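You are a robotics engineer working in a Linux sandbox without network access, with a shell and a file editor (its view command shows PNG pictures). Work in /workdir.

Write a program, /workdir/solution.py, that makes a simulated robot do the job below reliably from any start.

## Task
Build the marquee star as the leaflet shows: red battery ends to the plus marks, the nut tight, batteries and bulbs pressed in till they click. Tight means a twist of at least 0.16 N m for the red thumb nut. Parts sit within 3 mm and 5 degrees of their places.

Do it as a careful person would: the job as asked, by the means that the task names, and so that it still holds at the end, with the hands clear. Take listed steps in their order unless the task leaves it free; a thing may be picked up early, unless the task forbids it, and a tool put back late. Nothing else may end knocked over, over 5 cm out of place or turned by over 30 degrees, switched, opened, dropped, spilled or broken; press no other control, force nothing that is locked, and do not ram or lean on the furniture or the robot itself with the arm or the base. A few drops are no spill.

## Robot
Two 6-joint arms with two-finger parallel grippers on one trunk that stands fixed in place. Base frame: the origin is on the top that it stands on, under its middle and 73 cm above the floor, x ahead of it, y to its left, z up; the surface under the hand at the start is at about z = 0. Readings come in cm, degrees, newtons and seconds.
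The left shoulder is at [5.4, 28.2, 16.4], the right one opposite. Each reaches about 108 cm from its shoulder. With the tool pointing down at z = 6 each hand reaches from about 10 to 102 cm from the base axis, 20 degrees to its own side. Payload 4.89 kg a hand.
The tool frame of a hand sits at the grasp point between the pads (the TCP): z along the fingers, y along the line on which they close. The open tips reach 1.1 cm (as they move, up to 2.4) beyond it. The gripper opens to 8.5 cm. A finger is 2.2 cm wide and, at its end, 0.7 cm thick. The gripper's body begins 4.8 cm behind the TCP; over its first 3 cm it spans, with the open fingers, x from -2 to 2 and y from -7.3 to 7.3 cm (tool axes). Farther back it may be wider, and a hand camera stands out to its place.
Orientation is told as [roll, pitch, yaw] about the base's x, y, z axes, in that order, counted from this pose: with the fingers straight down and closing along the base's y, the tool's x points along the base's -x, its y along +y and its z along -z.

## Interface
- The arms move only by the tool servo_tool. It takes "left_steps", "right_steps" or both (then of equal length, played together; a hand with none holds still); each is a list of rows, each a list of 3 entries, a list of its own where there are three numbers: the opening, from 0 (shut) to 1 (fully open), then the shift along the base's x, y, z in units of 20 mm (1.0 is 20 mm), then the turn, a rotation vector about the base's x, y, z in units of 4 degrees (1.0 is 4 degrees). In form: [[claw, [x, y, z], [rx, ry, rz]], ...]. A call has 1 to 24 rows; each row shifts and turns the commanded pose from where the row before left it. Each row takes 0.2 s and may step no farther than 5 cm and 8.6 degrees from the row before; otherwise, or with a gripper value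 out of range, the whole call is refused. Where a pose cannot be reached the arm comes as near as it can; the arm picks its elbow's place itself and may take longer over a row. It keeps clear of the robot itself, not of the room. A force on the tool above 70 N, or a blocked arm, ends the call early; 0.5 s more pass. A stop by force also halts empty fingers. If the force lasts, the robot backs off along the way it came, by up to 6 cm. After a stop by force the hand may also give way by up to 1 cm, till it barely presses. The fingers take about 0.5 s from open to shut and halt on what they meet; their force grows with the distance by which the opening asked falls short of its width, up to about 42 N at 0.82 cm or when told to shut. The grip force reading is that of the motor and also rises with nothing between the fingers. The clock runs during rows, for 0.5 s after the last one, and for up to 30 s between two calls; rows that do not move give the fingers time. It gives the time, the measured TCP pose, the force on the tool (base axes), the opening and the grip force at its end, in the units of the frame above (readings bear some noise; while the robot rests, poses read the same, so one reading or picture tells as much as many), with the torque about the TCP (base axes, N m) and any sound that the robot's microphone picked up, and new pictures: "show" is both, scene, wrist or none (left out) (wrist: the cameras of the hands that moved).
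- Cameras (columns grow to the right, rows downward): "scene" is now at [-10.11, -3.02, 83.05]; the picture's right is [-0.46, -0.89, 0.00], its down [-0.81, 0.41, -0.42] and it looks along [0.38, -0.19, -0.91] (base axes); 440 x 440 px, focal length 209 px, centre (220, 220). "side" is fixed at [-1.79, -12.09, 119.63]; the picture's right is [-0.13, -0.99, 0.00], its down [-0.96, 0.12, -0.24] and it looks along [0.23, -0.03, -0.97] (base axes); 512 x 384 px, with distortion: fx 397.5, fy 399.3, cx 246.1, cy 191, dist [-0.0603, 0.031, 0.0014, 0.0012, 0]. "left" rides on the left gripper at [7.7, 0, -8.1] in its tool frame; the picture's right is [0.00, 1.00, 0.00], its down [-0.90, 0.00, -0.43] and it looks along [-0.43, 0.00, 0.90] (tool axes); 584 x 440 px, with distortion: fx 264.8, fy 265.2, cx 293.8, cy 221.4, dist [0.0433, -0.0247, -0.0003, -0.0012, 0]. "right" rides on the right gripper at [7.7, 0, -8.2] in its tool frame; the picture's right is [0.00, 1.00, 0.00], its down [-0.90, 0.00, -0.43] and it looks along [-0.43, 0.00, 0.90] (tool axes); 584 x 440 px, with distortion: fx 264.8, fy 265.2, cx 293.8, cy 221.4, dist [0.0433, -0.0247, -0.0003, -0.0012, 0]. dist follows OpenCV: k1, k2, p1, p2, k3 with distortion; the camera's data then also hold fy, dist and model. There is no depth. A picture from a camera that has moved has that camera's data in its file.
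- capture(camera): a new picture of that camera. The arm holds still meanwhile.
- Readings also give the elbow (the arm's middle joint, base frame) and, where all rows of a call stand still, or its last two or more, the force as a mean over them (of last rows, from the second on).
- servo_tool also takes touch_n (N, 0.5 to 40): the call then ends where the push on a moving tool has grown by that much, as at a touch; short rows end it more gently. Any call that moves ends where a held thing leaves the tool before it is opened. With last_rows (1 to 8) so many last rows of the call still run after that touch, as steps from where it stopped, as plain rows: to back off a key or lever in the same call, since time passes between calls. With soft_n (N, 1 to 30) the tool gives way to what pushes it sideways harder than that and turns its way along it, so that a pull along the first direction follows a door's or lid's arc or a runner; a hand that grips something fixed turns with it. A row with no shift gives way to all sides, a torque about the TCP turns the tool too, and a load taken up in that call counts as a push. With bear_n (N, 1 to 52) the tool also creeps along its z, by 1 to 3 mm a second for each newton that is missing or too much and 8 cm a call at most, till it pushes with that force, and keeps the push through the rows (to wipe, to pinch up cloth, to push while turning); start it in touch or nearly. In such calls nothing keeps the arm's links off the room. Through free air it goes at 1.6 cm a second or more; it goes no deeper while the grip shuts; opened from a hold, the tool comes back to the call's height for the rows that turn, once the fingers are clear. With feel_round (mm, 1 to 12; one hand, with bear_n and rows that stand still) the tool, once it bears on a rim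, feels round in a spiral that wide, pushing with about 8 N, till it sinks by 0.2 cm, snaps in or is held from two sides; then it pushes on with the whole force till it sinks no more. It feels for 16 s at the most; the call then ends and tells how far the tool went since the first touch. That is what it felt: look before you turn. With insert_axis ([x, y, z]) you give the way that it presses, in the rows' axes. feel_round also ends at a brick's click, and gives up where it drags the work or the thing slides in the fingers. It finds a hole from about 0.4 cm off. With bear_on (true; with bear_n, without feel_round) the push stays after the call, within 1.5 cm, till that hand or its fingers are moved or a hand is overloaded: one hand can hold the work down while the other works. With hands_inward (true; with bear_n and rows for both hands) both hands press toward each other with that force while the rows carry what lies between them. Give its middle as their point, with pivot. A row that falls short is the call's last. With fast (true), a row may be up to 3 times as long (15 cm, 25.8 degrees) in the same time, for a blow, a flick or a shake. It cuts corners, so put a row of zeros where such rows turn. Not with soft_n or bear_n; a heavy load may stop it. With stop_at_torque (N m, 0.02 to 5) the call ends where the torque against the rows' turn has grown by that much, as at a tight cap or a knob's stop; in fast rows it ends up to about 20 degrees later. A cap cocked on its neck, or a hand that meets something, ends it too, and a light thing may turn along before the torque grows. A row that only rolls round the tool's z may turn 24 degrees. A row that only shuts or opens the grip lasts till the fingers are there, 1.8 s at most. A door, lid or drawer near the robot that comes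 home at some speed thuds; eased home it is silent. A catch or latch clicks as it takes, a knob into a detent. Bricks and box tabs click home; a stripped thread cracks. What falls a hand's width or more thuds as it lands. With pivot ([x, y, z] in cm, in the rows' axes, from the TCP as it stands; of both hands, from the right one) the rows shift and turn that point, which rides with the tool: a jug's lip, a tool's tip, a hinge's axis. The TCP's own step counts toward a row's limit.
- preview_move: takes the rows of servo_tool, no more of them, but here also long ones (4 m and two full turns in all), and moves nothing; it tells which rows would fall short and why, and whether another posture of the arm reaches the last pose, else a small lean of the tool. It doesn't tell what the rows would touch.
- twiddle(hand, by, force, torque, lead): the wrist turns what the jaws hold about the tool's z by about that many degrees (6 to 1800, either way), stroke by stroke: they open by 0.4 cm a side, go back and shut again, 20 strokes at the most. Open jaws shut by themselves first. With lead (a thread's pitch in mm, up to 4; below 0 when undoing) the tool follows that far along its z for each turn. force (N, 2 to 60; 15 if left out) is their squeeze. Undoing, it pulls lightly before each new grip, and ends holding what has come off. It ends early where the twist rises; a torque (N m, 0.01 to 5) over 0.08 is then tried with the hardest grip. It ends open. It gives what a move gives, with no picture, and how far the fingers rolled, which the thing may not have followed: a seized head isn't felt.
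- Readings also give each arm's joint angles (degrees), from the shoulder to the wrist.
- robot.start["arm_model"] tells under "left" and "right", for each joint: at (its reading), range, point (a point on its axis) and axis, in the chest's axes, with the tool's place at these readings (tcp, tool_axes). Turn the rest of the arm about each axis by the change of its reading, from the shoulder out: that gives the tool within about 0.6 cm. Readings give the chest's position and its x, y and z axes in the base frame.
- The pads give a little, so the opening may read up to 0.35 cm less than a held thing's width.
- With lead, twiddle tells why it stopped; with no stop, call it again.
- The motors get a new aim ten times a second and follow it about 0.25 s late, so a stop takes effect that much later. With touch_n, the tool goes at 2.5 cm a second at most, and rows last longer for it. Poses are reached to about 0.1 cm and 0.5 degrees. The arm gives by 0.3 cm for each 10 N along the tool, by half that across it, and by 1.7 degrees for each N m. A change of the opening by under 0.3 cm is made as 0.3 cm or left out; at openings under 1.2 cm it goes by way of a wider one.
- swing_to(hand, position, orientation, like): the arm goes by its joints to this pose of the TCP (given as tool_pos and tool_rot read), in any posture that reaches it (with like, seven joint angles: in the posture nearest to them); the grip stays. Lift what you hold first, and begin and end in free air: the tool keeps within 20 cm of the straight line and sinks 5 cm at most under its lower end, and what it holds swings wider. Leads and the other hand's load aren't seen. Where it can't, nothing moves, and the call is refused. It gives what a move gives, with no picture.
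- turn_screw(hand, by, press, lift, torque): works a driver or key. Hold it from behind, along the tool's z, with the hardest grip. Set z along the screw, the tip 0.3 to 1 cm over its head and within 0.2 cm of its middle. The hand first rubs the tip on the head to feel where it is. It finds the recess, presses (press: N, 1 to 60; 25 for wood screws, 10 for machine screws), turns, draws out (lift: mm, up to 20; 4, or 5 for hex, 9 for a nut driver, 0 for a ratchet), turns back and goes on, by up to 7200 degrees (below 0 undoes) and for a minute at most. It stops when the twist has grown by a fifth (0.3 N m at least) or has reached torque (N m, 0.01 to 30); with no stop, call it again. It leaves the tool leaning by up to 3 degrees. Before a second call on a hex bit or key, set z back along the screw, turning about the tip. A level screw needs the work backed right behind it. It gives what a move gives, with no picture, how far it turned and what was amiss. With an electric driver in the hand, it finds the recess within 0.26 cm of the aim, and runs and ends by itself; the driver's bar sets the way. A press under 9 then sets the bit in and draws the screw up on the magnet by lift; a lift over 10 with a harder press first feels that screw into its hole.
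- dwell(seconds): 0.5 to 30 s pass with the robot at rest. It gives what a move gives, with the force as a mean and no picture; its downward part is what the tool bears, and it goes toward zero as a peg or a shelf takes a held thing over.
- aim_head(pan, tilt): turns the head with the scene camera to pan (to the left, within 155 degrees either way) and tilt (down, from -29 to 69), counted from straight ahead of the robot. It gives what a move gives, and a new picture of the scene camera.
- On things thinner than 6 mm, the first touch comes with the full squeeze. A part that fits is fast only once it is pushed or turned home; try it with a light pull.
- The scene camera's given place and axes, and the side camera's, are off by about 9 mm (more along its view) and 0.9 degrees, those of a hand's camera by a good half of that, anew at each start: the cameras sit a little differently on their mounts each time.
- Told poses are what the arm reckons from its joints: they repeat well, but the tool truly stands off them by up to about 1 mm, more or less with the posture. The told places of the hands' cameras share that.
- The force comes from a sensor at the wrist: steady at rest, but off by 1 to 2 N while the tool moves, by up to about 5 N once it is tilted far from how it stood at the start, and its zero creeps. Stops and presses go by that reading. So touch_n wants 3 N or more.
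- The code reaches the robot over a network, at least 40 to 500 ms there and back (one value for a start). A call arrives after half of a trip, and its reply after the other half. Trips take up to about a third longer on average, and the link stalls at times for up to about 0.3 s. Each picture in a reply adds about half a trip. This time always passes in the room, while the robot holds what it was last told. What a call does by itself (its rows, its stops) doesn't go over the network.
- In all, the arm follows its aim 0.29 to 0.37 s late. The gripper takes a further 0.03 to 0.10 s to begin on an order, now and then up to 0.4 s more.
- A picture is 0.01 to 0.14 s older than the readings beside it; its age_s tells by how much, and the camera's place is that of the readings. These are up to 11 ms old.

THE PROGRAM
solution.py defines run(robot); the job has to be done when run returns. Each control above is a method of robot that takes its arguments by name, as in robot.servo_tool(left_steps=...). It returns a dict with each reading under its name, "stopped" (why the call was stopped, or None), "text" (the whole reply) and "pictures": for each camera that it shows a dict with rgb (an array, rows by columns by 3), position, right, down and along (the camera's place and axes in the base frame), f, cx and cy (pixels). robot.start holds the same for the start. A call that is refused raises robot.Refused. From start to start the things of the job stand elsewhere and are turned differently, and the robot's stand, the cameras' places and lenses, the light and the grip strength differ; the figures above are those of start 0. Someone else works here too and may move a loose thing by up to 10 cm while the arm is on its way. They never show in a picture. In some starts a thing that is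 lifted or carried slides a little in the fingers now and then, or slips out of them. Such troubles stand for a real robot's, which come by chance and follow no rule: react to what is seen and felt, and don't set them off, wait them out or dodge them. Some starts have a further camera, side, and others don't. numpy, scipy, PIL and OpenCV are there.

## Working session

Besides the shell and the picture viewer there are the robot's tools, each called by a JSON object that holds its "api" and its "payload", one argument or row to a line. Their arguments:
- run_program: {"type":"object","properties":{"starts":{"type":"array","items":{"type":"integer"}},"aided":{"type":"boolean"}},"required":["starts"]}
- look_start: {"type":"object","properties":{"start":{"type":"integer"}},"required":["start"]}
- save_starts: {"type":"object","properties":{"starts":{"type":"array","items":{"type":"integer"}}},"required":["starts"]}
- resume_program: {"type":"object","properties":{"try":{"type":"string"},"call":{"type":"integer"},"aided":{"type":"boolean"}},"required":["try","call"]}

Start 0 reads:
t: 0.0
left_tool_pos: [62.55, 25.94, 31.84]
left_tool_rot: [-0.1, 0.0, 0.1]
left_wrist_force: [0.0, 0.0, 0.0]
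left_moment: [0.0, 0.0, 0.0]
left_grip_width: 8.53
left_gripper_force: 0.0
left_joint angles: [2.6, 11.0, 0.0, 82.1, 93.1, 89.9, 2.7]
left_elbow: [14.02, 40.91, 58.09]
right_tool_pos: [49.62, -26.18, 29.09]
right_tool_rot: [0.0, 0.0, 0.0]
right_wrist_force: [0.0, 0.0, 0.0]
right_moment: [0.0, 0.0, 0.0]
right_grip_width: 8.53
right_gripper_force: 0.0
right_joint angles: [3.2, -6.0, 0.0, 103.8, 97.9, 90.0, 3.1]
right_elbow: [1.6, -41.51, 58.69]
chest position: [0.01, 0.01, 16.39]
chest axes: [[1.0, 0.0, 0.0], [0.0, 1.0, 0.0], [0.0, 0.0, 1.0]]
head pan, tilt: [-27.2, 64.9]
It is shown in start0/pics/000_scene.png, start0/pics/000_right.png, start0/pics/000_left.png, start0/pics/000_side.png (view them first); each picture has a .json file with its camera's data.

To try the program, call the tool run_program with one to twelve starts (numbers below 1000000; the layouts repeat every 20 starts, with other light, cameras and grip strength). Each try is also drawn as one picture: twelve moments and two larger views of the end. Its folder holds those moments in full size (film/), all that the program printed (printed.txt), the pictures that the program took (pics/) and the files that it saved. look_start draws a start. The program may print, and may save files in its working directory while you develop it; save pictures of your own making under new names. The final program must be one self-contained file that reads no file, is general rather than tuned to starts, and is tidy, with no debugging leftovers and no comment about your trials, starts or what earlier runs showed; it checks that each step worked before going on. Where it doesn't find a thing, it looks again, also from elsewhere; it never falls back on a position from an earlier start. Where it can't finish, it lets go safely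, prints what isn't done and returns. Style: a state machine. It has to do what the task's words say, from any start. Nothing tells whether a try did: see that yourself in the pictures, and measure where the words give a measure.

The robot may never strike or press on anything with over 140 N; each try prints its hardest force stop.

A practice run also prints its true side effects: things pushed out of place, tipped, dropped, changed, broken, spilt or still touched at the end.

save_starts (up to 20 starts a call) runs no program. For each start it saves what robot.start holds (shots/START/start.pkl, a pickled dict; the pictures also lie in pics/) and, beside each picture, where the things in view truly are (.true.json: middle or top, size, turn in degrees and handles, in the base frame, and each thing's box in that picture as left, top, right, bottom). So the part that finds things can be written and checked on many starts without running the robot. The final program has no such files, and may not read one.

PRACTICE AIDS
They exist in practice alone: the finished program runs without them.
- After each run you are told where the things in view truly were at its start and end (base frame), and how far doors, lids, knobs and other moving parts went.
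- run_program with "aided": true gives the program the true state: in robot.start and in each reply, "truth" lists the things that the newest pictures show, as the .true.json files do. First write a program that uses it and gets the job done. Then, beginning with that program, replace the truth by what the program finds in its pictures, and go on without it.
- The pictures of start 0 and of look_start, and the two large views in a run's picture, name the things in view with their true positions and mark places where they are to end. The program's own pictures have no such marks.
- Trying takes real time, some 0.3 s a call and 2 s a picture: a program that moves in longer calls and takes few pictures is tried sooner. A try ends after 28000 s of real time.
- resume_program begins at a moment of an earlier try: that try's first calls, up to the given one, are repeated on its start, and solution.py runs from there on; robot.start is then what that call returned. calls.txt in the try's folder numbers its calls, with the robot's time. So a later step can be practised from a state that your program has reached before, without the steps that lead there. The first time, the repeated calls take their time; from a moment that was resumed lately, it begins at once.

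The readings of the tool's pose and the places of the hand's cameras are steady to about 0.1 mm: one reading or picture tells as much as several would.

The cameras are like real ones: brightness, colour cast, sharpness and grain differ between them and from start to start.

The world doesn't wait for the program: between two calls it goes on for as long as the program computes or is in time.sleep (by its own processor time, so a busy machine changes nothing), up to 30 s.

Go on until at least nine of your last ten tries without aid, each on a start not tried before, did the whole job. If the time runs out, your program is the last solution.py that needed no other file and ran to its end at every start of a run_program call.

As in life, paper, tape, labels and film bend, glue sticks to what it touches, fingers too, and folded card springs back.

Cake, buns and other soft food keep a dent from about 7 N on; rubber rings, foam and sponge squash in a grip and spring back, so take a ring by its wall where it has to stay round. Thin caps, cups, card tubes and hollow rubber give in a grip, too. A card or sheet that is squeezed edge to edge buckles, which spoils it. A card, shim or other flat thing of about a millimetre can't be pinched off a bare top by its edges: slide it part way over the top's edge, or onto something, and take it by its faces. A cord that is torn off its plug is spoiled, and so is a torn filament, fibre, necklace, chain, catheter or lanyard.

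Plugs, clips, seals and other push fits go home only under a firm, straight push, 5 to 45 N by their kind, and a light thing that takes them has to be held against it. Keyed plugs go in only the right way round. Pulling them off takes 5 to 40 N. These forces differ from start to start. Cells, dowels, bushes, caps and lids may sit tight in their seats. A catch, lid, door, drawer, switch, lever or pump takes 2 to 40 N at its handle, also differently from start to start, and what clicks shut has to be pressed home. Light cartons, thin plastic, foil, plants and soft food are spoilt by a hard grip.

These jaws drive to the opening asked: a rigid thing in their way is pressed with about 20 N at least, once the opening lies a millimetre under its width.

```bash
cd /workdir; ls -laR . | head -60; for f in start0/pics/*.json; do echo $f; cat $f; echo; done; nproc; free -g; python3 -c "import cv2, scipy, numpy; print(cv2.__version__, scipy.__version__, numpy.__version__)"
```

```text
.:
total 16
drwxr-xr-x  4 agent agent 4096 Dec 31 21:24 .
drwxr-xr-x 22 root  root  4096 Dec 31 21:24 ..
drwxr-xr-x  2 agent agent 4096 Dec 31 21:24 pics
drwxr-xr-x  3 agent agent 4096 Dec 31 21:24 start0

./pics:
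total 8
drwxr-xr-x 2 agent agent 4096 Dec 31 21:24 .
drwxr-xr-x 4 agent agent 4096 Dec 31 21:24 ..

./start0:
total 12
drwxr-xr-x 3 agent agent 4096 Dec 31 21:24 .
drwxr-xr-x 4 agent agent 4096 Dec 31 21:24 ..
drwxr-xr-x 2 agent agent 4096 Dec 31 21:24 pics

./start0/pics:
total 1224
drwxr-xr-x 2 agent agent   4096 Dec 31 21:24 .
drwxr-xr-x 3 agent agent   4096 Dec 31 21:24 ..
-rw-r--r-- 1 agent agent    272 Jan  1  1970 000_left.json
-rw-r--r-- 1 agent agent 307840 Jan  1  1970 000_left.png
-rw-r--r-- 1 agent agent    271 Jan  1  1970 000_right.json
-rw-r--r-- 1 agent agent 324518 Jan  1  1970 000_right.png
-rw-r--r-- 1 agent agent    196 Jan  1  1970 000_scene.json
-rw-r--r-- 1 agent agent 309680 Jan  1  1970 000_scene.png
-rw-r--r-- 1 agent agent    274 Jan  1  1970 000_side.json
-rw-r--r-- 1 agent agent 277708 Jan  1  1970 000_side.png
start0/pics/000_left.json
{"position": [54.82, 26.03, 40.01], "right": [-0.0014, 1.0, -0.0019], "down": [0.9025, 0.002, 0.4308], "along": [0.4308, -0.001, -0.9025], "f": 264.8, "cx": 293.8, "cy": 221.4, "fy": 265.2, "dist": [0.0433, -0.0247, -0.0003, -0.0012, 0], "model": "radial", "age_s": 0.073}
start0/pics/000_right.json
{"position": [41.92, -26.32, 37.27], "right": [0.0003, 1.0, 0.0], "down": [0.9028, -0.0004, 0.4301], "along": [0.4301, -0.0001, -0.9028], "f": 264.8, "cx": 293.8, "cy": 221.4, "fy": 265.2, "dist": [0.0433, -0.0247, -0.0003, -0.0012, 0], "model": "radial", "age_s": 0.096}
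start0/pics/000_scene.json
{"position": [-10.11, -3.02, 83.05], "right": [-0.4569, -0.8895, 0.0], "down": [-0.8056, 0.4138, -0.424], "along": [0.3772, -0.1937, -0.9057], "f": 209.3, "cx": 220.0, "cy": 220.0, "age_s": 0.097}
start0/pics/000_side.json
{"position": [-1.79, -12.09, 119.63], "right": [-0.128, -0.9918, 0.0], "down": [-0.9639, 0.1244, -0.2354], "along": [0.2335, -0.0301, -0.9719], "f": 397.5, "cx": 246.1, "cy": 191.0, "fy": 399.3, "dist": [-0.0603, 0.031, 0.0014, 0.0012, 0], "model": "radial", "age_s": 0.084}
2
               total        used        free      shared  buff/cache   available
Mem:               3           0           3           0           0           3
Swap:              0           0           0
4.12.0 1.16.1 2.3.5
```

View /workdir/start0/pics/000_scene.png

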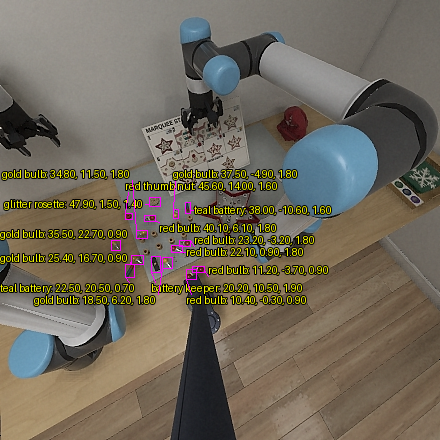

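View /workdir/start0/pics/000_right.png

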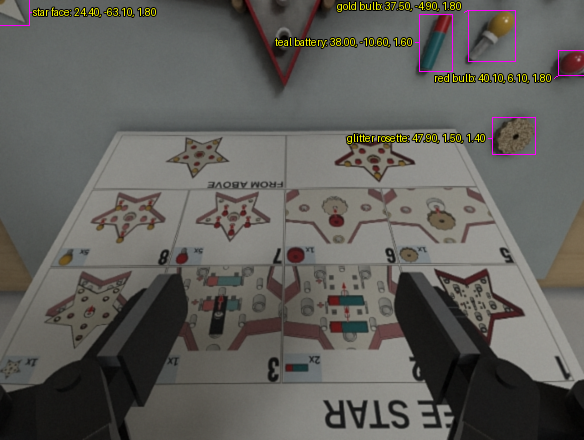

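View /workdir/start0/pics/000_left.png

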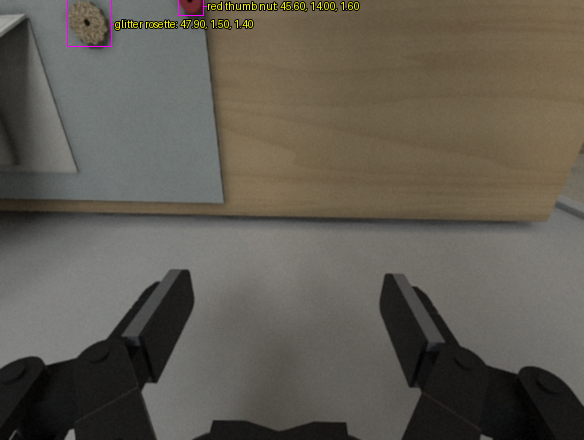

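View /workdir/start0/pics/000_side.png

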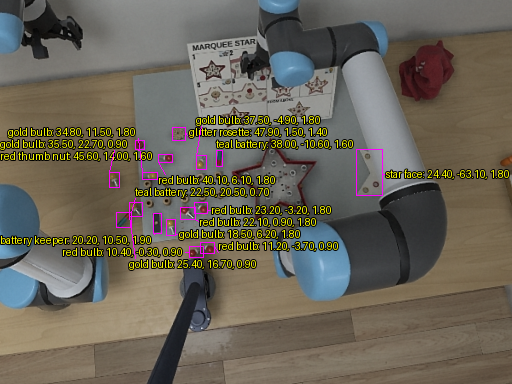

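{"api": "save_starts", "payload": {
  "starts": [0,1,2,3,4,5,6,7,8,9,10,11,12,13,14,15,16,17,18,19]
}}

```text
shots/0: start.pkl, pics/000_scene.true.json, pics/000_right.true.json, pics/000_left.true.json, pics/000_side.true.json
shots/1: start.pkl, pics/000_scene.true.json, pics/000_right.true.json, pics/000_left.true.json, pics/000_side.true.json
shots/2: start.pkl, pics/000_scene.true.json, pics/000_right.true.json, pics/000_left.true.json, pics/000_side.true.json
shots/3: start.pkl, pics/000_scene.true.json, pics/000_right.true.json, pics/000_left.true.json, pics/000_side.true.json
shots/4: start.pkl, pics/000_scene.true.json, pics/000_right.true.json, pics/000_left.true.json, pics/000_side.true.json
shots/5: start.pkl, pics/000_scene.true.json, pics/000_right.true.json, pics/000_left.true.json, pics/000_side.true.json
shots/6: start.pkl, pics/000_scene.true.json, pics/000_right.true.json, pics/000_left.true.json, pics/000_side.true.json
shots/7: start.pkl, pics/000_scene.true.json, pics/000_right.true.json, pics/000_left.true.json, pics/000_side.true.json
shots/8: start.pkl, pics/000_scene.true.json, pics/000_right.true.json, pics/000_left.true.json, pics/000_side.true.json
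shots/9: start.pkl, pics/000_scene.true.json, pics/000_right.true.json, pics/000_left.true.json, pics/000_side.true.json
shots/10: start.pkl, pics/000_scene.true.json, pics/000_right.true.json, pics/000_left.true.json, pics/000_side.true.json
shots/11: start.pkl, pics/000_scene.true.json, pics/000_right.true.json, pics/000_left.true.json, pics/000_side.true.json
shots/12: start.pkl, pics/000_scene.true.json, pics/000_right.true.json, pics/000_left.true.json, pics/000_side.true.json
shots/13: start.pkl, pics/000_scene.true.json, pics/000_right.true.json, pics/000_left.true.json, pics/000_side.true.json
shots/14: start.pkl, pics/000_scene.true.json, pics/000_right.true.json, pics/000_left.true.json, pics/000_side.true.json
shots/15: start.pkl, pics/000_scene.true.json, pics/000_right.true.json, pics/000_left.true.json, pics/000_side.true.json
shots/16: start.pkl, pics/000_scene.true.json, pics/000_right.true.json, pics/000_left.true.json, pics/000_side.true.json
shots/17: start.pkl, pics/000_scene.true.json, pics/000_right.true.json, pics/000_left.true.json, pics/000_side.true.json
shots/18: start.pkl, pics/000_scene.true.json, pics/000_right.true.json, pics/000_left.true.json, pics/000_side.true.json
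shots/19: start.pkl, pics/000_scene.true.json, pics/000_right.true.json, pics/000_left.true.json, pics/000_side.true.json
```

{"api": "look_start", "payload": {
  "start": 1
}}

```text
t: 0.0
left_tool_pos: [49.53, 43.2, 30.05]
left_tool_rot: [0.0, 0.0, 0.0]
left_wrist_force: [0.0, 0.0, 0.0]
left_moment: [0.0, 0.0, 0.0]
left_grip_width: 8.53
left_gripper_force: 0.0
left_joint angles: [-19.5, -10.2, 0.0, 106.1, 95.8, 90.0, -19.5]
left_elbow: [-0.9, 38.81, 58.2]
right_tool_pos: [47.42, -2.67, 29.67]
right_tool_rot: [0.0, 0.0, 0.0]
right_wrist_force: [0.0, 0.0, 0.0]
right_moment: [0.0, 0.0, 0.0]
right_grip_width: 8.53
right_gripper_force: 0.1
right_joint angles: [30.0, 8.9, 0.0, 87.7, 96.7, 90.0, 30.0]
right_elbow: [11.3, -38.11, 58.4]
chest position: [-0.01, 0.02, 16.39]
chest axes: [[1.0, 0.0, 0.0], [0.0, 1.0, 0.0], [0.0, 0.0, 1.0]]
head pan, tilt: [-23.9, 56.3]
pictures: runs/002_start1/pics/000_scene.png, runs/002_start1/pics/000_right.png, runs/002_start1/pics/000_left.png, runs/002_start1/pics/000_side.png
```

```bash
cd /workdir; ls shots/0 shots/0/pics; cat shots/0/pics/000_side.true.json; echo; python3 -c "
import pickle
d=pickle.load(open('shots/0/start.pkl','rb'))
for k,v in d.items():
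    if k=='pictures':
        for c,p in v.items(): print(c,{a:(b if a!='rgb' else b.shape) for a,b in p.items()})
    else: print(k,repr(v))
"
```

```text
shots/0:
pics
start.pkl

shots/0/pics:
000_left.json
000_left.png
000_left.true.json
000_right.json
000_right.png
000_right.true.json
000_scene.json
000_scene.png
000_scene.true.json
000_side.json
000_side.png
000_side.true.json
{"time_s": 0.0, "things": [{"name": "battery keeper", "centre": [20.2, 10.5, 1.9], "size": [1.8, 5.8, 0.4], "yaw": -90.0, "tilt": 0, "foot_top_z": [1.7, 2.2], "box": [153, 213, 161, 233]}, {"name": "star face", "centre": [24.4, -63.1, 1.8], "size": [24.6, 23.4, 1.7], "yaw": 93.0, "tilt": 0, "foot_top_z": [0.9, 2.6], "box": [356, 149, 382, 195]}, {"name": "glitter rosette", "centre": [47.9, 1.5, 1.4], "size": [4.2, 4.2, 0.9], "yaw": -110.0, "tilt": 0, "foot_top_z": [0.9, 1.8], "box": [172, 127, 185, 140]}, {"name": "teal battery", "centre": [38.0, -10.6, 1.6], "size": [5.0, 1.4, 1.4], "yaw": 167.0, "tilt": 11, "foot_top_z": [0.8, 2.4], "box": [216, 150, 222, 166]}, {"name": "teal battery", "centre": [22.5, 20.5, 0.7], "size": [5.0, 1.4, 1.4], "yaw": -47.0, "tilt": 134, "foot_top_z": [-0.3, 1.7], "box": [116, 212, 131, 227]}, {"name": "red thumb nut", "centre": [45.6, 14.0, 1.6], "size": [2.5, 2.5, 1.3], "yaw": -40.0, "tilt": 0, "foot_top_z": [0.9, 2.2], "box": [135, 140, 144, 149]}, {"name": "red bulb", "centre": [11.2, -3.7, 0.9], "size": [2.3, 2.3, 4.7], "yaw": -80.0, "tilt": 78, "foot_top_z": [-0.9, 2.8], "box": [200, 242, 214, 253]}, {"name": "red bulb", "centre": [22.1, 0.9, 1.8], "size": [2.3, 2.3, 4.7], "yaw": 172.0, "tilt": 78, "foot_top_z": [0.0, 3.7], "box": [180, 207, 195, 219]}, {"name": "red bulb", "centre": [23.2, -3.2, 1.8], "size": [2.3, 2.3, 4.7], "yaw": 99.0, "tilt": 78, "foot_top_z":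 [0.0, 3.7], "box": [194, 202, 207, 213]}, {"name": "red bulb", "centre": [40.1, 6.1, 1.8], "size": [2.3, 2.3, 4.7], "yaw": 25.0, "tilt": 78, "foot_top_z": [0.0, 3.7], "box": [158, 154, 172, 162]}, {"name": "red bulb", "centre": [10.4, -0.3, 0.9], "size": [2.3, 2.3, 4.7], "yaw": 39.0, "tilt": 78, "foot_top_z": [-1.1, 3.0], "box": [189, 246, 203, 257]}, {"name": "gold bulb", "centre": [37.5, -4.9, 1.8], "size": [2.3, 2.3, 4.7], "yaw": -113.0, "tilt": 78, "foot_top_z": [-0.2, 3.9], "box": [196, 155, 206, 169]}, {"name": "gold bulb", "centre": [25.4, 16.7, 0.9], "size": [2.3, 2.3, 4.7], "yaw": 161.0, "tilt": 78, "foot_top_z": [-0.9, 2.8], "box": [129, 202, 142, 216]}, {"name": "gold bulb", "centre": [35.5, 22.7, 0.9], "size": [2.3, 2.3, 4.7], "yaw": -175.0, "tilt": 78, "foot_top_z": [-0.7, 2.6], "box": [109, 172, 119, 187]}, {"name": "gold bulb", "centre": [18.5, 6.2, 1.8], "size": [2.3, 2.3, 4.7], "yaw": 144.0, "tilt": 78, "foot_top_z": [0.0, 3.7], "box": [166, 219, 175, 235]}, {"name": "gold bulb", "centre": [34.8, 11.5, 1.8], "size": [2.3, 2.3, 4.7], "yaw": 174.0, "tilt": 78, "foot_top_z": [-0.2, 3.9], "box": [142, 172, 157, 179]}]}
stopped None
text 't: 0.0\nleft_tool_pos: [62.55, 25.94, 31.84]\nleft_tool_rot: [-0.1, 0.0, 0.1]\nleft_wrist_force: [0.0, 0.0, 0.0]\nleft_moment: [0.0, 0.0, 0.0]\nleft_grip_width: 8.53\nleft_gripper_force: 0.0\nleft_joint angles: [2.6, 11.0, 0.0, 82.1, 93.1, 89.9, 2.7]\nleft_elbow: [14.02, 40.91, 58.09]\nright_tool_pos: [49.62, -26.18, 29.09]\nright_tool_rot: [0.0, 0.0, 0.0]\nright_wrist_force: [0.0, 0.0, 0.0]\nright_moment: [0.0, 0.0, 0.0]\nright_grip_width: 8.53\nright_gripper_force: 0.0\nright_joint angles: [3.2, -6.0, 0.0, 103.8, 97.9, 90.0, 3.1]\nright_elbow: [1.6, -41.51, 58.69]\nchest position: [0.01, 0.01, 16.39]\nchest axes: [[1.0, 0.0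, 0.0], [0.0, 1.0, 0.0], [0.0, 0.0, 1.0]]\nhead pan, tilt: [-27.2, 64.9]'
t 0.0
left_tool_pos [62.55, 25.94, 31.84]
left_tool_rot [-0.1, 0.0, 0.1]
left_wrist_force [0.0, 0.0, 0.0]
left_moment [0.0, 0.0, 0.0]
left_grip_width 8.53
left_gripper_force 0.0
left_joint angles [2.6, 11.0, 0.0, 82.1, 93.1, 89.9, 2.7]
left_elbow [14.02, 40.91, 58.09]
right_tool_pos [49.62, -26.18, 29.09]
right_tool_rot [0.0, 0.0, 0.0]
right_wrist_force [0.0, 0.0, 0.0]
right_moment [0.0, 0.0, 0.0]
right_grip_width 8.53
right_gripper_force 0.0
right_joint angles [3.2, -6.0, 0.0, 103.8, 97.9, 90.0, 3.1]
right_elbow [1.6, -41.51, 58.69]
chest position [0.01, 0.01, 16.39]
chest axes [[1.0, 0.0, 0.0], [0.0, 1.0, 0.0], [0.0, 0.0, 1.0]]
head pan, tilt [-27.2, 64.9]
scene {'position': array([-10.11,  -3.02,  83.05]), 'right': array([-0.4569, -0.8895,  0.    ]), 'down': array([-0.8056,  0.4138, -0.424 ]), 'along': array([ 0.3772, -0.1937, -0.9057]), 'f': 209.3, 'cx': 220.0, 'cy': 220.0, 'age_s': 0.097, 'rgb': (440, 440, 3)}
right {'position': array([ 41.92, -26.32,  37.27]), 'right': array([3.e-04, 1.e+00, 0.e+00]), 'down': array([ 9.028e-01, -4.000e-04,  4.301e-01]), 'along': array([ 4.301e-01, -1.000e-04, -9.028e-01]), 'f': 264.8, 'cx': 293.8, 'cy': 221.4, 'fy': 265.2, 'dist': array([ 0.0433, -0.0247, -0.0003, -0.0012,  0.    ]), 'model': 'radial', 'age_s': 0.096, 'rgb': (440, 584, 3)}
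left {'position': array([54.82, 26.03, 40.01]), 'right': array([-0.0014,  1.    , -0.0019]), 'down': array([0.9025, 0.002 , 0.4308]), 'along': array([ 0.4308, -0.001 , -0.9025]), 'f': 264.8, 'cx': 293.8, 'cy': 221.4, 'fy': 265.2, 'dist': array([ 0.0433, -0.0247, -0.0003, -0.0012,  0.    ]), 'model': 'radial', 'age_s': 0.073, 'rgb': (440, 584, 3)}
side {'position': array([ -1.79, -12.09, 119.63]), 'right': array([-0.128 , -0.9918,  0.    ]), 'down': array([-0.9639,  0.1244, -0.2354]), 'along': array([ 0.2335, -0.0301, -0.9719]), 'f': 397.5, 'cx': 246.1, 'cy': 191.0, 'fy': 399.3, 'dist': array([-0.0603,  0.031 ,  0.0014,  0.0012,  0.    ]), 'model': 'radial', 'age_s': 0.084, 'rgb': (384, 512, 3)}
arm_model {'left': {'at': [2.63, 10.96, 0.0, 82.1, 93.09, 89.92, 2.71], 'range': [[-170.0, 170.0], [-95.0, 112.0], [0.0, 0.0], [2.0, 164.0], [-66.0, 273.0], [-170.0, 170.0], [-175.0, 175.0]], 'point': [[6.0, 42.0, 0.0], [5.37, 28.21, 0.0], [5.37, 28.21, 0.0], [14.04, 40.93, 41.73], [53.14, 39.14, 39.64], [52.56, 26.45, 39.64], [62.55, 25.97, 29.65]], 'axis': [[0.0, 0.0, -1.0], [0.0459, 0.9989, 0.0], [0.0, 0.0, 0.0], [0.0459, 0.9989, 0.0], [-0.0459, -0.9989, 0.0], [0.9989, -0.0459, 0.0007], [-0.0006, 0.0015, 1.0]], 'slides': [False, False, False, False, False, False, False], 'tcp': [62.56, 25.95, 15.44], 'tool_axes': [[-1.0, -0.0014, -0.0006], [-0.0014, 1.0, -0.0015], [0.0006, -0.0015, -1.0]]}, 'right': {'at': [3.15, -5.95, 0.0, 103.84, 97.88, 90.0, 3.14], 'range': [[-170.0, 170.0], [-95.0, 112.0], [0.0, 0.0], [2.0, 164.0], [-66.0, 273.0], [-170.0, 170.0], [-175.0, 175.0]], 'point': [[6.0, -42.0, 0.0], [5.24, -28.22, 0.0], [5.24, -28.22, 0.0], [1.56, -41.54, 42.27], [40.33, -39.41, 36.9], [39.63, -26.73, 36.9], [49.62, -26.18, 26.9]], 'axis': [[0.0, 0.0, 1.0], [-0.055, 0.9985, 0.0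], [0.0, 0.0, 0.0], [-0.055, 0.9985, 0.0], [0.055, -0.9985, 0.0], [-0.9985, -0.055, 0.0001], [-0.0001, 0.0, -1.0]], 'slides': [False, False, False, False, False, False, False], 'tcp': [49.62, -26.18, 12.69], 'tool_axes': [[-1.0, -0.0002, 0.0001], [-0.0002, 1.0, 0.0], [-0.0001, 0.0, -1.0]]}}
```

View /workdir/runs/002_start1/pics/000_side.png

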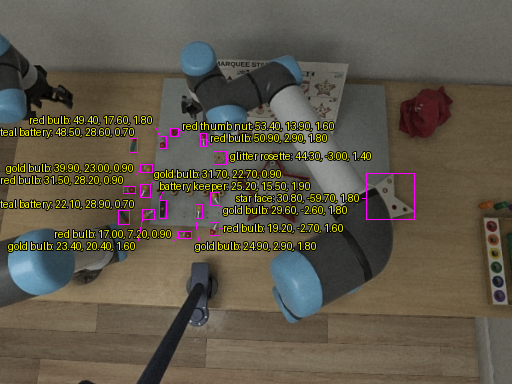

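```bash
cd /workdir; mkdir -p dev view; cat > dev/mont.py <<'E'
import pickle, cv2, numpy as np
for g in range(0,20,6):
    ims=[]
    for s in range(g,min(g+6,20)):
        d=pickle.load(open(f'shots/{s}/start.pkl','rb'))
        im=d['pictures']['side']['rgb'][:,:,::-1].copy()
        im=cv2.resize(im,(640,480),interpolation=cv2.INTER_CUBIC)
        cv2.putText(im,str(s),(5,25),0,0.8,(0,255,255),2)
        ims.append(im)
    while len(ims)<6: ims.append(np.zeros_like(ims[0]))
    cv2.imwrite(f'view/side{g}.png',np.vstack([np.hstack(ims[:3]),np.hstack(ims[3:])]))
for s in range(20):
    d=pickle.load(open(f'shots/{s}/start.pkl','rb'))
    print(s,d['left_tool_pos'],d['right_tool_pos'],d['chest position'],d['head pan, tilt'],[ (k,p['rgb'].shape,p['f']) for k,p in d['pictures'].items()],d['pictures']['scene']['position'])
E
python3 dev/mont.py
```

```text
0 [62.55, 25.94, 31.84] [49.62, -26.18, 29.09] [0.01, 0.01, 16.39] [-27.2, 64.9] [('scene', (440, 440, 3), 209.3), ('right', (440, 584, 3), 264.8), ('left', (440, 584, 3), 264.8), ('side', (384, 512, 3), 397.5)] [-10.11  -3.02  83.05]
1 [49.53, 43.2, 30.05] [47.42, -2.67, 29.67] [-0.01, 0.02, 16.39] [-23.9, 56.3] [('scene', (440, 440, 3), 187.2), ('right', (440, 584, 3), 264.8), ('left', (440, 584, 3), 264.8), ('side', (384, 512, 3), 365.7)] [-8.88 -3.15 84.14]
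2 [54.23, 14.78, 35.03] [52.28, -20.37, 35.55] [0.01, -0.01, 16.39] [-31.9, 62.0] [('scene', (440, 440, 3), 201.2), ('right', (440, 584, 3), 264.8), ('left', (440, 584, 3), 264.8), ('side', (384, 512, 3), 310.6)] [-10.03  -3.72  83.4 ]
3 [52.24, 20.71, 33.24] [51.83, -21.41, 26.57] [0.01, 0.01, 16.41] [-31.6, 61.4] [('scene', (440, 440, 3), 199.2), ('right', (440, 584, 3), 264.8), ('left', (440, 584, 3), 264.8), ('side', (384, 512, 3), 378.1)] [-9.88 -3.77 83.34]
4 [49.23, 33.97, 35.46] [55.41, -8.74, 27.55] [0.01, -0.01, 16.39] [-24.5, 54.8] [('scene', (440, 440, 3), 180.7), ('right', (440, 584, 3), 264.8), ('left', (440, 584, 3), 264.8), ('side', (384, 512, 3), 491.9)] [-8.75 -3.3  84.35]
5 [39.1, 46.63, 26.49] [47.43, 0.58, 32.49] [-0.01, 0.0, 16.39] [-15.3, 63.0] [('scene', (440, 440, 3), 191.9), ('right', (440, 584, 3), 264.8), ('left', (440, 584, 3), 264.8), ('side', (384, 512, 3), 491.9)] [-9.35 -1.81 83.28]
6 [60.2, 22.01, 30.78] [56.12, -20.12, 35.67] [0.01, 0.0, 16.39] [-29.2, 62.1] [('scene', (440, 440, 3), 172.5), ('right', (440, 584, 3), 264.8), ('left', (440, 584, 3), 264.8), ('side', (384, 512, 3), 301.6)] [-9.87 -3.43 83.39]
7 [55.8, 56.02, 27.51] [55.73, -6.84, 31.39] [0.01, 0.0, 16.39] [-23.3, 61.8] [('scene', (440, 440, 3), 214.5), ('right', (440, 584, 3), 264.8), ('left', (440, 584, 3), 264.8), ('side', (384, 512, 3), 420.0)] [-9.52 -2.79 83.42]
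8 [55.75, 5.86, 30.21] [53.24, -45.64, 28.71] [0.01, 0.01, 16.39] [-30.5, 60.8] [('scene', (440, 440, 3), 209.4), ('right', (440, 584, 3), 264.8), ('left', (440, 584, 3), 264.8), ('side', (384, 512, 3), 380.1)] [-9.79 -3.65 83.55]
9 [48.84, 27.56, 35.38] [52.42, -19.93, 27.16] [0.01, -0.01, 16.39] [-21.6, 60.0] [('scene', (440, 440, 3), 181.6), ('right', (440, 584, 3), 264.8), ('left', (440, 584, 3), 264.8), ('side', (384, 512, 3), 394.4)] [-9.2  -2.69 83.65]
10 [52.65, 29.93, 35.71] [56.94, -19.0, 35.86] [0.0, -0.01, 16.41] [-20.8, 55.4] [('scene', (440, 440, 3), 203.6), ('right', (440, 584, 3), 264.8), ('left', (440, 584, 3), 264.8), ('side', (384, 512, 3), 363.8)] [-8.62 -2.8  84.26]
11 [51.59, 34.85, 29.36] [55.28, -9.69, 26.03] [0.0, 0.01, 16.42] [-22.0, 55.1] [('scene', (440, 440, 3), 192.1), ('right', (440, 584, 3), 264.8), ('left', (440, 584, 3), 264.8), ('side', (384, 512, 3), 439.1)] [-8.64 -2.98 84.3 ]
12 [56.86, 32.33, 28.14] [46.74, -8.57, 34.54] [0.01, -0.01, 16.39] [-22.2, 63.6] [('scene', (440, 440, 3), 221.2), ('right', (440, 584, 3), 264.8), ('left', (440, 584, 3), 264.8), ('side', (384, 512, 3), 427.5)] [-9.69 -2.57 83.21]
13 [49.78, 42.62, 33.44] [58.28, -13.5, 30.22] [-0.0, -0.0, 16.4] [-25.3, 55.2] [('scene', (440, 440, 3), 225.3), ('right', (440, 584, 3), 264.8), ('left', (440, 584, 3), 264.8), ('side', (384, 512, 3), 356.3)] [-8.84 -3.39 84.29]
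14 [62.38, 39.91, 25.64] [54.68, -12.42, 25.1] [-0.01, 0.01, 16.39] [-24.9, 65.3] [('scene', (440, 440, 3), 180.1), ('right', (440, 584, 3), 264.8), ('left', (440, 584, 3), 264.8), ('side', (384, 512, 3), 491.9)] [-10.06  -2.77  83.  ]
15 [62.02, 44.79, 27.91] [56.01, -3.21, 27.98] [0.0, 0.0, 16.39] [-21.4, 63.8] [('scene', (440, 440, 3), 197.7), ('right', (440, 584, 3), 264.8), ('left', (440, 584, 3), 264.8), ('side', (384, 512, 3), 334.5)] [-9.68 -2.47 83.19]
16 [55.13, 10.43, 29.32] [59.04, -28.6, 35.2] [-0.01, -0.01, 16.39] [-30.4, 62.3] [('scene', (440, 440, 3), 224.6), ('right', (440, 584, 3), 264.8), ('left', (440, 584, 3), 264.8), ('side', (384, 512, 3), 434.6)] [-9.97 -3.54 83.36]
17 [61.79, 42.67, 34.16] [55.34, -9.37, 31.76] [-0.01, -0.0, 16.39] [-22.0, 58.1] [('scene', (440, 440, 3), 185.4), ('right', (440, 584, 3), 264.8), ('left', (440, 584, 3), 264.8), ('side', (384, 512, 3), 319.0)] [-9.   -2.83 83.89]
18 [47.91, 29.22, 35.03] [54.21, -14.58, 29.76] [0.01, 0.0, 16.4] [-25.6, 67.6] [('scene', (440, 440, 3), 224.7), ('right', (440, 584, 3), 264.8), ('left', (440, 584, 3), 264.8), ('side', (384, 512, 3), 396.9)] [-10.38  -2.69  82.75]
19 [54.39, 13.78, 25.93] [48.76, -27.81, 35.73] [-0.0, 0.01, 16.42] [-33.0, 62.6] [('scene', (440, 440, 3), 185.4), ('right', (440, 584, 3), 264.8), ('left', (440, 584, 3), 264.8), ('side', (384, 512, 3), 416.0)] [-10.17  -3.79  83.32]
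```

View /workdir/view/side0.png

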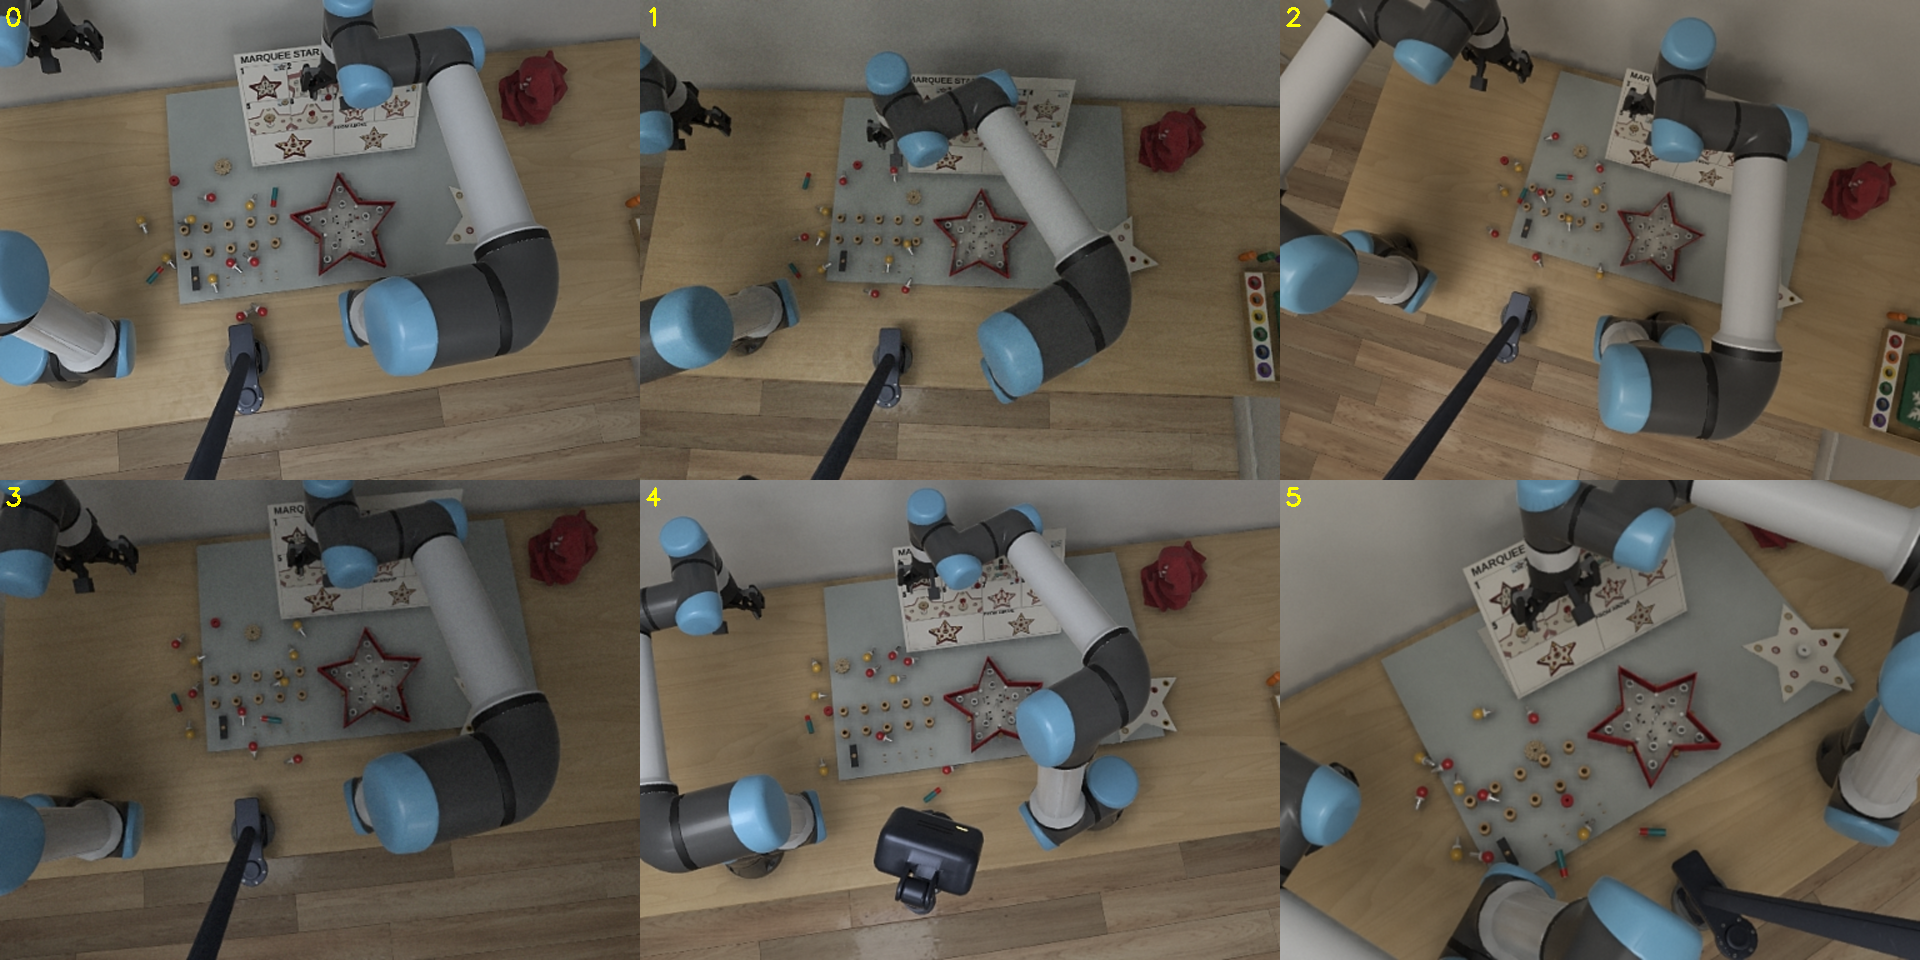

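```bash
cd /workdir; cat > dev/truths.py <<'E'
import json,glob
for s in range(20):
    seen={}
    for f in glob.glob(f'shots/{s}/pics/*.true.json'):
        for t in json.load(open(f))['things']:
            seen[(t['name'],tuple(t['centre']))]=t
    print(s,len(seen))
    print('   ','; '.join(f"{k[0].split()[0][0]}{k[0].split()[-1][:3]} {k[1][0]:.0f},{k[1][1]:.0f},{k[1][2]} y{t['yaw']:.0f} t{t['tilt']}" for k,t in sorted(seen.items())))
E
python3 dev/truths.py
```

```text
0 16
    bkee 20,10,1.9 y-90 t0; gros 48,2,1.4 y-110 t0; gbul 18,6,1.8 y144 t78; gbul 25,17,0.9 y161 t78; gbul 35,12,1.8 y174 t78; gbul 36,23,0.9 y-175 t78; gbul 38,-5,1.8 y-113 t78; rbul 10,-0,0.9 y39 t78; rbul 11,-4,0.9 y-80 t78; rbul 22,1,1.8 y172 t78; rbul 23,-3,1.8 y99 t78; rbul 40,6,1.8 y25 t78; rnut 46,14,1.6 y-40 t0; sfac 24,-63,1.8 y93 t0; tbat 22,20,0.7 y-47 t134; tbat 38,-11,1.6 y167 t11
1 16
    bkee 25,16,1.9 y-90 t0; gros 44,-3,1.4 y54 t0; gbul 23,20,1.6 y69 t112; gbul 25,3,1.8 y75 t78; gbul 30,-3,1.8 y157 t78; gbul 32,23,0.9 y103 t78; gbul 40,23,0.9 y118 t78; rbul 17,7,0.9 y-158 t78; rbul 19,-3,1.6 y-150 t109; rbul 32,28,0.9 y155 t78; rbul 49,18,1.8 y55 t78; rbul 51,3,1.8 y138 t78; rnut 53,14,1.6 y-112 t0; sfac 31,-60,1.8 y-117 t0; tbat 22,29,0.7 y-139 t0; tbat 48,29,0.7 y-9 t0
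2 16
    bkee 25,6,1.9 y-90 t0; gros 52,-3,1.4 y136 t0; gbul 19,-19,1.3 y127 t98; gbul 30,-6,1.8 y140 t78; gbul 34,16,0.9 y109 t78; gbul 43,-12,1.8 y45 t78; gbul 43,14,0.9 y129 t78; rbul 17,-0,0.9 y150 t78; rbul 22,15,0.9 y15 t78; rbul 36,4,1.8 y169 t78; rbul 49,-10,1.8 y94 t78; rbul 54,6,1.8 y65 t78; rnut 43,18,0.7 y179 t0; sfac 25,-65,1.8 y40 t0; tbat 34,10,1.6 y171 t11; tbat 43,-1,1.6 y-77 t11
3 16
    bkee 25,6,1.9 y-90 t0; gros 49,-4,1.4 y131 t0; gbul 26,14,0.9 y60 t78; gbul 35,-9,1.8 y149 t78; gbul 43,-13,1.8 y105 t78; gbul 44,11,1.3 y43 t97; gbul 49,-16,1.8 y-81 t78; rbul 16,-11,0.9 y-135 t78; rbul 19,-2,1.5 y153 t62; rbul 28,1,1.8 y128 t78; rbul 36,12,0.9 y57 t78; rbul 49,16,0.9 y-84 t78; rnut 53,6,1.6 y165 t0; sfac 25,-63,1.8 y-112 t0; tbat 26,-6,1.6 y76 t11; tbat 33,17,0.7 y-159 t0
4 16
    bkee 25,16,1.9 y-90 t0; gros 50,17,1.4 y-178 t0; gbul 24,24,0.9 y62 t78; gbul 43,23,0.9 y-146 t78; gbul 45,2,1.8 y-23 t78; gbul 52,24,0.9 y70 t78; gbul 53,9,1.8 y-28 t78; rbul 19,-8,0.9 y-131 t78; rbul 29,7,1.8 y-170 t78; rbul 48,8,1.8 y-110 t78; rbul 49,-2,1.8 y-130 t78; rbul 52,2,1.8 y-93 t78; rnut 38,21,0.7 y-24 t0; sfac 29,-60,1.8 y129 t0; tbat 13,-3,0.7 y-59 t86; tbat 36,26,0.7 y12 t0
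5 16
    bkee 25,26,1.9 y-90 t0; gros 40,11,1.4 y-177 t0; gbul 22,11,1.8 y-119 t78; gbul 31,33,0.9 y-82 t78; gbul 42,28,1.8 y-84 t78; gbul 50,31,1.2 y125 t95; gbul 53,16,1.8 y-98 t78; rbul 27,30,1.8 y99 t78; rbul 36,24,1.8 y169 t78; rbul 43,35,0.9 y-174 t78; rbul 47,29,1.8 y135 t78; rbul 48,8,1.8 y55 t78; rnut 28,11,1.6 y54 t0; sfac 29,-48,1.8 y106 t0; tbat 15,0,0.7 y57 t19; tbat 18,18,1.3 y164 t21
6 16
    bkee 25,6,1.9 y-90 t0; gros 45,20,0.5 y-154 t0; gbul 23,11,1.3 y162 t97; gbul 34,-6,1.8 y88 t78; gbul 44,-12,1.8 y-61 t78; gbul 46,14,0.9 y88 t78; gbul 50,-7,1.8 y19 t78; rbul 20,11,1.5 y58 t62; rbul 24,-15,1.8 y151 t78; rbul 37,4,1.8 y51 t78; rbul 45,-0,1.8 y-13 t78; rbul 53,-4,1.8 y-163 t78; rnut 41,8,1.6 y89 t0; sfac 24,-62,1.8 y-7 t0; tbat 29,19,0.7 y-179 t0; tbat 36,-1,1.6 y12 t11
7 16
    bkee 25,16,1.9 y-90 t0; gros 46,29,0.5 y-157 t0; gbul 19,6,1.3 y130 t96; gbul 31,9,1.8 y-22 t78; gbul 31,24,0.9 y146 t78; gbul 35,-4,1.8 y150 t78; gbul 50,2,1.8 y151 t78; rbul 18,11,0.9 y-177 t78; rbul 24,26,0.9 y139 t78; rbul 26,5,1.8 y128 t78; rbul 43,-4,1.8 y177 t78; rbul 49,13,1.8 y46 t78; rnut 32,3,1.6 y-47 t0; sfac 28,-59,1.8 y169 t0; tbat 17,-2,0.7 y-40 t168; tbat 39,22,1.1 y101 t17
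8 16
    bkee 20,6,1.9 y-90 t0; gros 46,8,1.4 y87 t0; gbul 13,-15,0.9 y-159 t78; gbul 30,14,0.9 y58 t78; gbul 37,11,1.3 y136 t96; gbul 44,3,1.8 y-28 t78; gbul 44,-3,1.8 y26 t78; rbul 14,-1,1.3 y120 t97; rbul 22,14,0.9 y85 t78; rbul 38,-7,1.8 y37 t78; rbul 41,-10,1.8 y-62 t78; rbul 48,-7,1.8 y63 t78; rnut 38,2,1.6 y20 t0; sfac 25,-64,1.8 y95 t0; tbat 15,3,1.6 y-92 t11; tbat 28,3,1.6 y154 t11
9 16
    bkee 25,16,1.9 y-90 t0; gros 26,10,1.4 y-105 t0; gbul 26,2,1.8 y-117 t78; gbul 35,26,0.9 y159 t78; gbul 43,22,0.9 y112 t78; gbul 47,9,1.8 y-119 t78; gbul 48,23,0.9 y100 t78; rbul 32,23,0.9 y34 t78; rbul 39,28,0.9 y115 t78; rbul 40,24,0.9 y47 t78; rbul 45,15,1.8 y111 t78; rbul 45,1,1.8 y94 t78; rnut 40,2,1.6 y1 t0; sfac 31,-56,1.8 y103 t0; tbat 18,24,0.7 y51 t46; tbat 19,-13,0.7 y93 t0
10 16
    bkee 25,16,1.9 y-90 t0; gros 36,25,0.5 y-112 t0; gbul 28,8,1.8 y152 t78; gbul 32,14,1.8 y-37 t78; gbul 38,9,1.8 y-103 t78; gbul 46,-3,1.8 y16 t78; gbul 53,14,1.8 y-58 t78; rbul 24,26,0.9 y77 t78; rbul 36,15,1.8 y-150 t78; rbul 37,4,1.8 y162 t78; rbul 44,23,0.9 y68 t78; rbul 54,7,1.8 y81 t78; rnut 30,22,0.7 y-160 t0; sfac 25,-57,1.8 y-176 t0; tbat 22,-5,1.6 y6 t6; tbat 29,-6,1.6 y154 t11
11 16
    bkee 25,16,1.9 y-90 t0; gros 42,28,0.5 y168 t0; gbul 22,21,1.3 y127 t97; gbul 29,26,0.9 y84 t78; gbul 33,16,1.8 y152 t78; gbul 44,2,1.8 y-122 t78; gbul 44,7,1.8 y-79 t78; rbul 33,10,1.8 y3 t78; rbul 38,22,0.9 y47 t78; rbul 43,13,1.8 y-47 t78; rbul 48,16,1.8 y-154 t78; rbul 49,-0,1.8 y-112 t78; rnut 31,21,0.9 y102 t24; sfac 29,-56,1.8 y114 t0; tbat 20,3,1.6 y64 t11; tbat 27,0,1.6 y72 t11
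12 16
    bkee 25,16,1.9 y-90 t0; gros 43,12,1.4 y-54 t0; gbul 22,23,0.9 y-47 t78; gbul 33,18,1.8 y-142 t78; gbul 48,5,1.8 y-90 t78; gbul 52,17,1.8 y100 t78; gbul 53,3,1.8 y126 t78; rbul 15,5,0.9 y-101 t78; rbul 19,14,0.9 y-153 t78; rbul 42,-4,1.8 y157 t78; rbul 47,-1,1.8 y110 t78; rbul 48,23,0.9 y-66 t78; rnut 31,26,0.7 y31 t0; sfac 32,-54,1.8 y8 t0; tbat 28,10,1.6 y25 t11; tbat 42,2,1.6 y-100 t11
13 16
    bkee 25,16,1.9 y-90 t0; gros 34,11,1.4 y91 t0; gbul 19,5,0.9 y170 t78; gbul 23,20,1.3 y92 t97; gbul 30,21,1.3 y133 t96; gbul 41,12,1.8 y-137 t78; gbul 44,8,1.8 y-146 t78; rbul 23,10,1.8 y147 t78; rbul 27,-2,1.8 y110 t78; rbul 34,-1,1.8 y169 t78; rbul 46,21,0.9 y99 t78; rbul 53,15,1.8 y93 t78; rnut 48,1,1.6 y-163 t0; sfac 32,-55,1.8 y-54 t0; tbat 19,-3,1.3 y-1 t16; tbat 48,-4,1.6 y-170 t11
14 16
    bkee 25,16,1.9 y-90 t0; gros 45,-4,1.4 y-83 t0; gbul 18,24,0.9 y154 t78; gbul 27,7,1.8 y90 t78; gbul 32,22,0.9 y173 t78; gbul 38,-1,1.8 y100 t78; gbul 41,24,0.9 y-81 t78; rbul 19,9,0.9 y-165 t78; rbul 22,27,0.9 y154 t78; rbul 28,1,1.8 y51 t78; rbul 30,10,1.8 y107 t78; rbul 52,13,1.8 y95 t78; rnut 42,13,1.6 y169 t0; sfac 29,-57,1.8 y-18 t0; tbat 24,-0,1.6 y-88 t2; tbat 43,3,1.6 y18 t11
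15 16
    bkee 25,16,1.9 y-90 t0; gros 46,-3,1.4 y-178 t0; gbul 19,2,1.3 y-128 t98; gbul 19,19,1.7 y-146 t118; gbul 20,23,0.9 y140 t78; gbul 35,19,1.8 y49 t78; gbul 54,22,0.9 y54 t78; rbul 28,21,1.3 y103 t97; rbul 34,6,1.8 y-57 t78; rbul 42,15,1.8 y-19 t78; rbul 47,7,1.8 y-40 t78; rbul 53,3,1.8 y143 t78; rnut 52,12,1.6 y157 t0; sfac 28,-51,1.8 y-89 t0; tbat 27,8,1.6 y-103 t11; tbat 42,25,0.7 y67 t0
16 16
    bkee 25,6,1.9 y-90 t0; gros 43,2,1.4 y14 t0; gbul 21,-4,1.8 y49 t78; gbul 27,2,1.8 y-45 t78; gbul 36,-17,1.8 y-137 t78; gbul 49,-2,1.8 y95 t78; gbul 54,7,1.8 y58 t78; rbul 18,13,0.9 y111 t78; rbul 33,14,0.9 y157 t78; rbul 39,-10,1.8 y152 t78; rbul 43,8,1.8 y129 t78; rbul 45,14,0.9 y171 t78; rnut 29,20,0.7 y-135 t0; sfac 30,-65,1.8 y-114 t0; tbat 21,2,1.6 y-166 t11; tbat 21,-8,1.6 y-12 t34
17 16
    bkee 25,16,1.9 y-90 t0; gros 48,3,1.4 y-140 t0; gbul 26,26,0.9 y141 t78; gbul 32,4,1.8 y157 t78; gbul 37,26,0.9 y62 t78; gbul 44,26,0.9 y72 t78; gbul 45,10,1.8 y18 t78; rbul 16,-2,0.9 y-111 t78; rbul 18,7,0.9 y169 t78; rbul 29,22,0.9 y49 t78; rbul 45,-4,1.8 y91 t78; rbul 51,15,1.8 y44 t78; rnut 48,29,0.7 y132 t0; sfac 34,-60,1.8 y-61 t0; tbat 22,20,1.6 y0 t11; tbat 26,10,1.6 y-9 t11
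18 16
    bkee 25,10,1.9 y-90 t0; gros 44,-9,1.4 y-99 t0; gbul 29,-3,1.8 y-136 t78; gbul 31,16,1.2 y59 t95; gbul 39,20,0.9 y9 t78; gbul 48,-0,1.8 y-19 t78; gbul 52,4,1.8 y48 t78; rbul 28,-8,1.8 y-124 t78; rbul 30,20,0.9 y51 t78; rbul 34,-1,1.8 y-41 t78; rbul 36,5,1.8 y-80 t78; rbul 51,-2,1.8 y170 t78; rnut 19,-4,1.0 y-71 t42; sfac 27,-58,1.8 y15 t0; tbat 20,15,1.6 y-98 t11; tbat 42,4,1.6 y20 t11
19 16
    bkee 25,6,1.9 y-90 t0; gros 46,15,0.5 y-76 t0; gbul 26,11,1.3 y129 t97; gbul 29,17,0.9 y103 t78; gbul 36,-6,1.8 y-176 t78; gbul 39,-17,1.8 y-102 t78; gbul 51,-3,1.8 y154 t78; rbul 23,-4,1.8 y167 t78; rbul 38,14,0.9 y24 t78; rbul 43,9,1.8 y61 t78; rbul 52,5,1.8 y90 t78; rbul 53,-7,1.8 y99 t78; rnut 42,0,1.6 y-112 t0; sfac 24,-64,1.8 y103 t0; tbat 27,-12,1.6 y134 t11; tbat 46,-15,1.6 y-149 t11
```

```bash
cd /workdir; cat > solution.py <<'E'
import numpy as np, cv2, pickle
from scipy.spatial.transform import Rotation as Rot
R0=np.diag([-1.,1,-1])
def rmat(rpy): return Rot.from_euler('xyz',rpy,degrees=True).as_matrix()@R0
class H:
    def __init__(s,robot):
        s.r=robot; s.last=robot.start
    def go(s,hand,p,rpy,claw=1,show='wrist'):
        p0=np.array(s.last[hand+'_tool_pos']); Ra=rmat(s.last[hand+'_tool_rot']); Rb=rmat(rpy)
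        rv=Rot.from_matrix(Rb@Ra.T).as_rotvec(degrees=True); d=np.array(p)-p0
        n=int(max(np.linalg.norm(d)/4,np.linalg.norm(rv)/8,1)+1)
        rows=[[claw,list(d/n/2),list(rv/n/4)]]*n
        while rows:
            part,rows=rows[:24],rows[24:]
            s.last=s.r.servo_tool(**{hand+'_steps':part},show=show if not rows else 'none')
        print(hand,p,rpy,'->',s.last[hand+'_tool_pos'],s.last[hand+'_tool_rot'],s.last['stopped'],s.last[hand+'_joint angles'])
        return s.last
def run(robot):
    h=H(robot)
    print(dir(robot))
    h.go('right',[38,-26,25],[0,0,0])
    h.go('right',[42,-26,22],[0,-15,0])
    h.go('right',[45,-34,14],[0,-15,0])
    h.go('right',[45,-26,14],[0,-15,0])
    h.go('right',[45,-18,14],[0,-15,0])
    h.go('right',[47,-18,21],[0,-15,0])
    h.go('right',[47,-34,21],[0,-15,0])
    h.go('right',[35,-26,20],[0,0,0])
    h.go('right',[30,-26,10],[0,0,0])
    h.go('right',[35,-26,10],[0,25,0])
    h.go('right',[27,-63,14],[0,0,0])
    h.go('right',[30,-63,8],[0,20,0])
    h.go('left',[30,10,20],[0,0,0])
    h.go('left',[24,8,8],[0,0,0])
    h.go('left',[42,6,8],[0,0,0])
    r=h.go('left',[38,-6,7],[0,0,0],show='both')
    print(r['text'])
    print(r.keys())
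E
```

```text
(no output)
```

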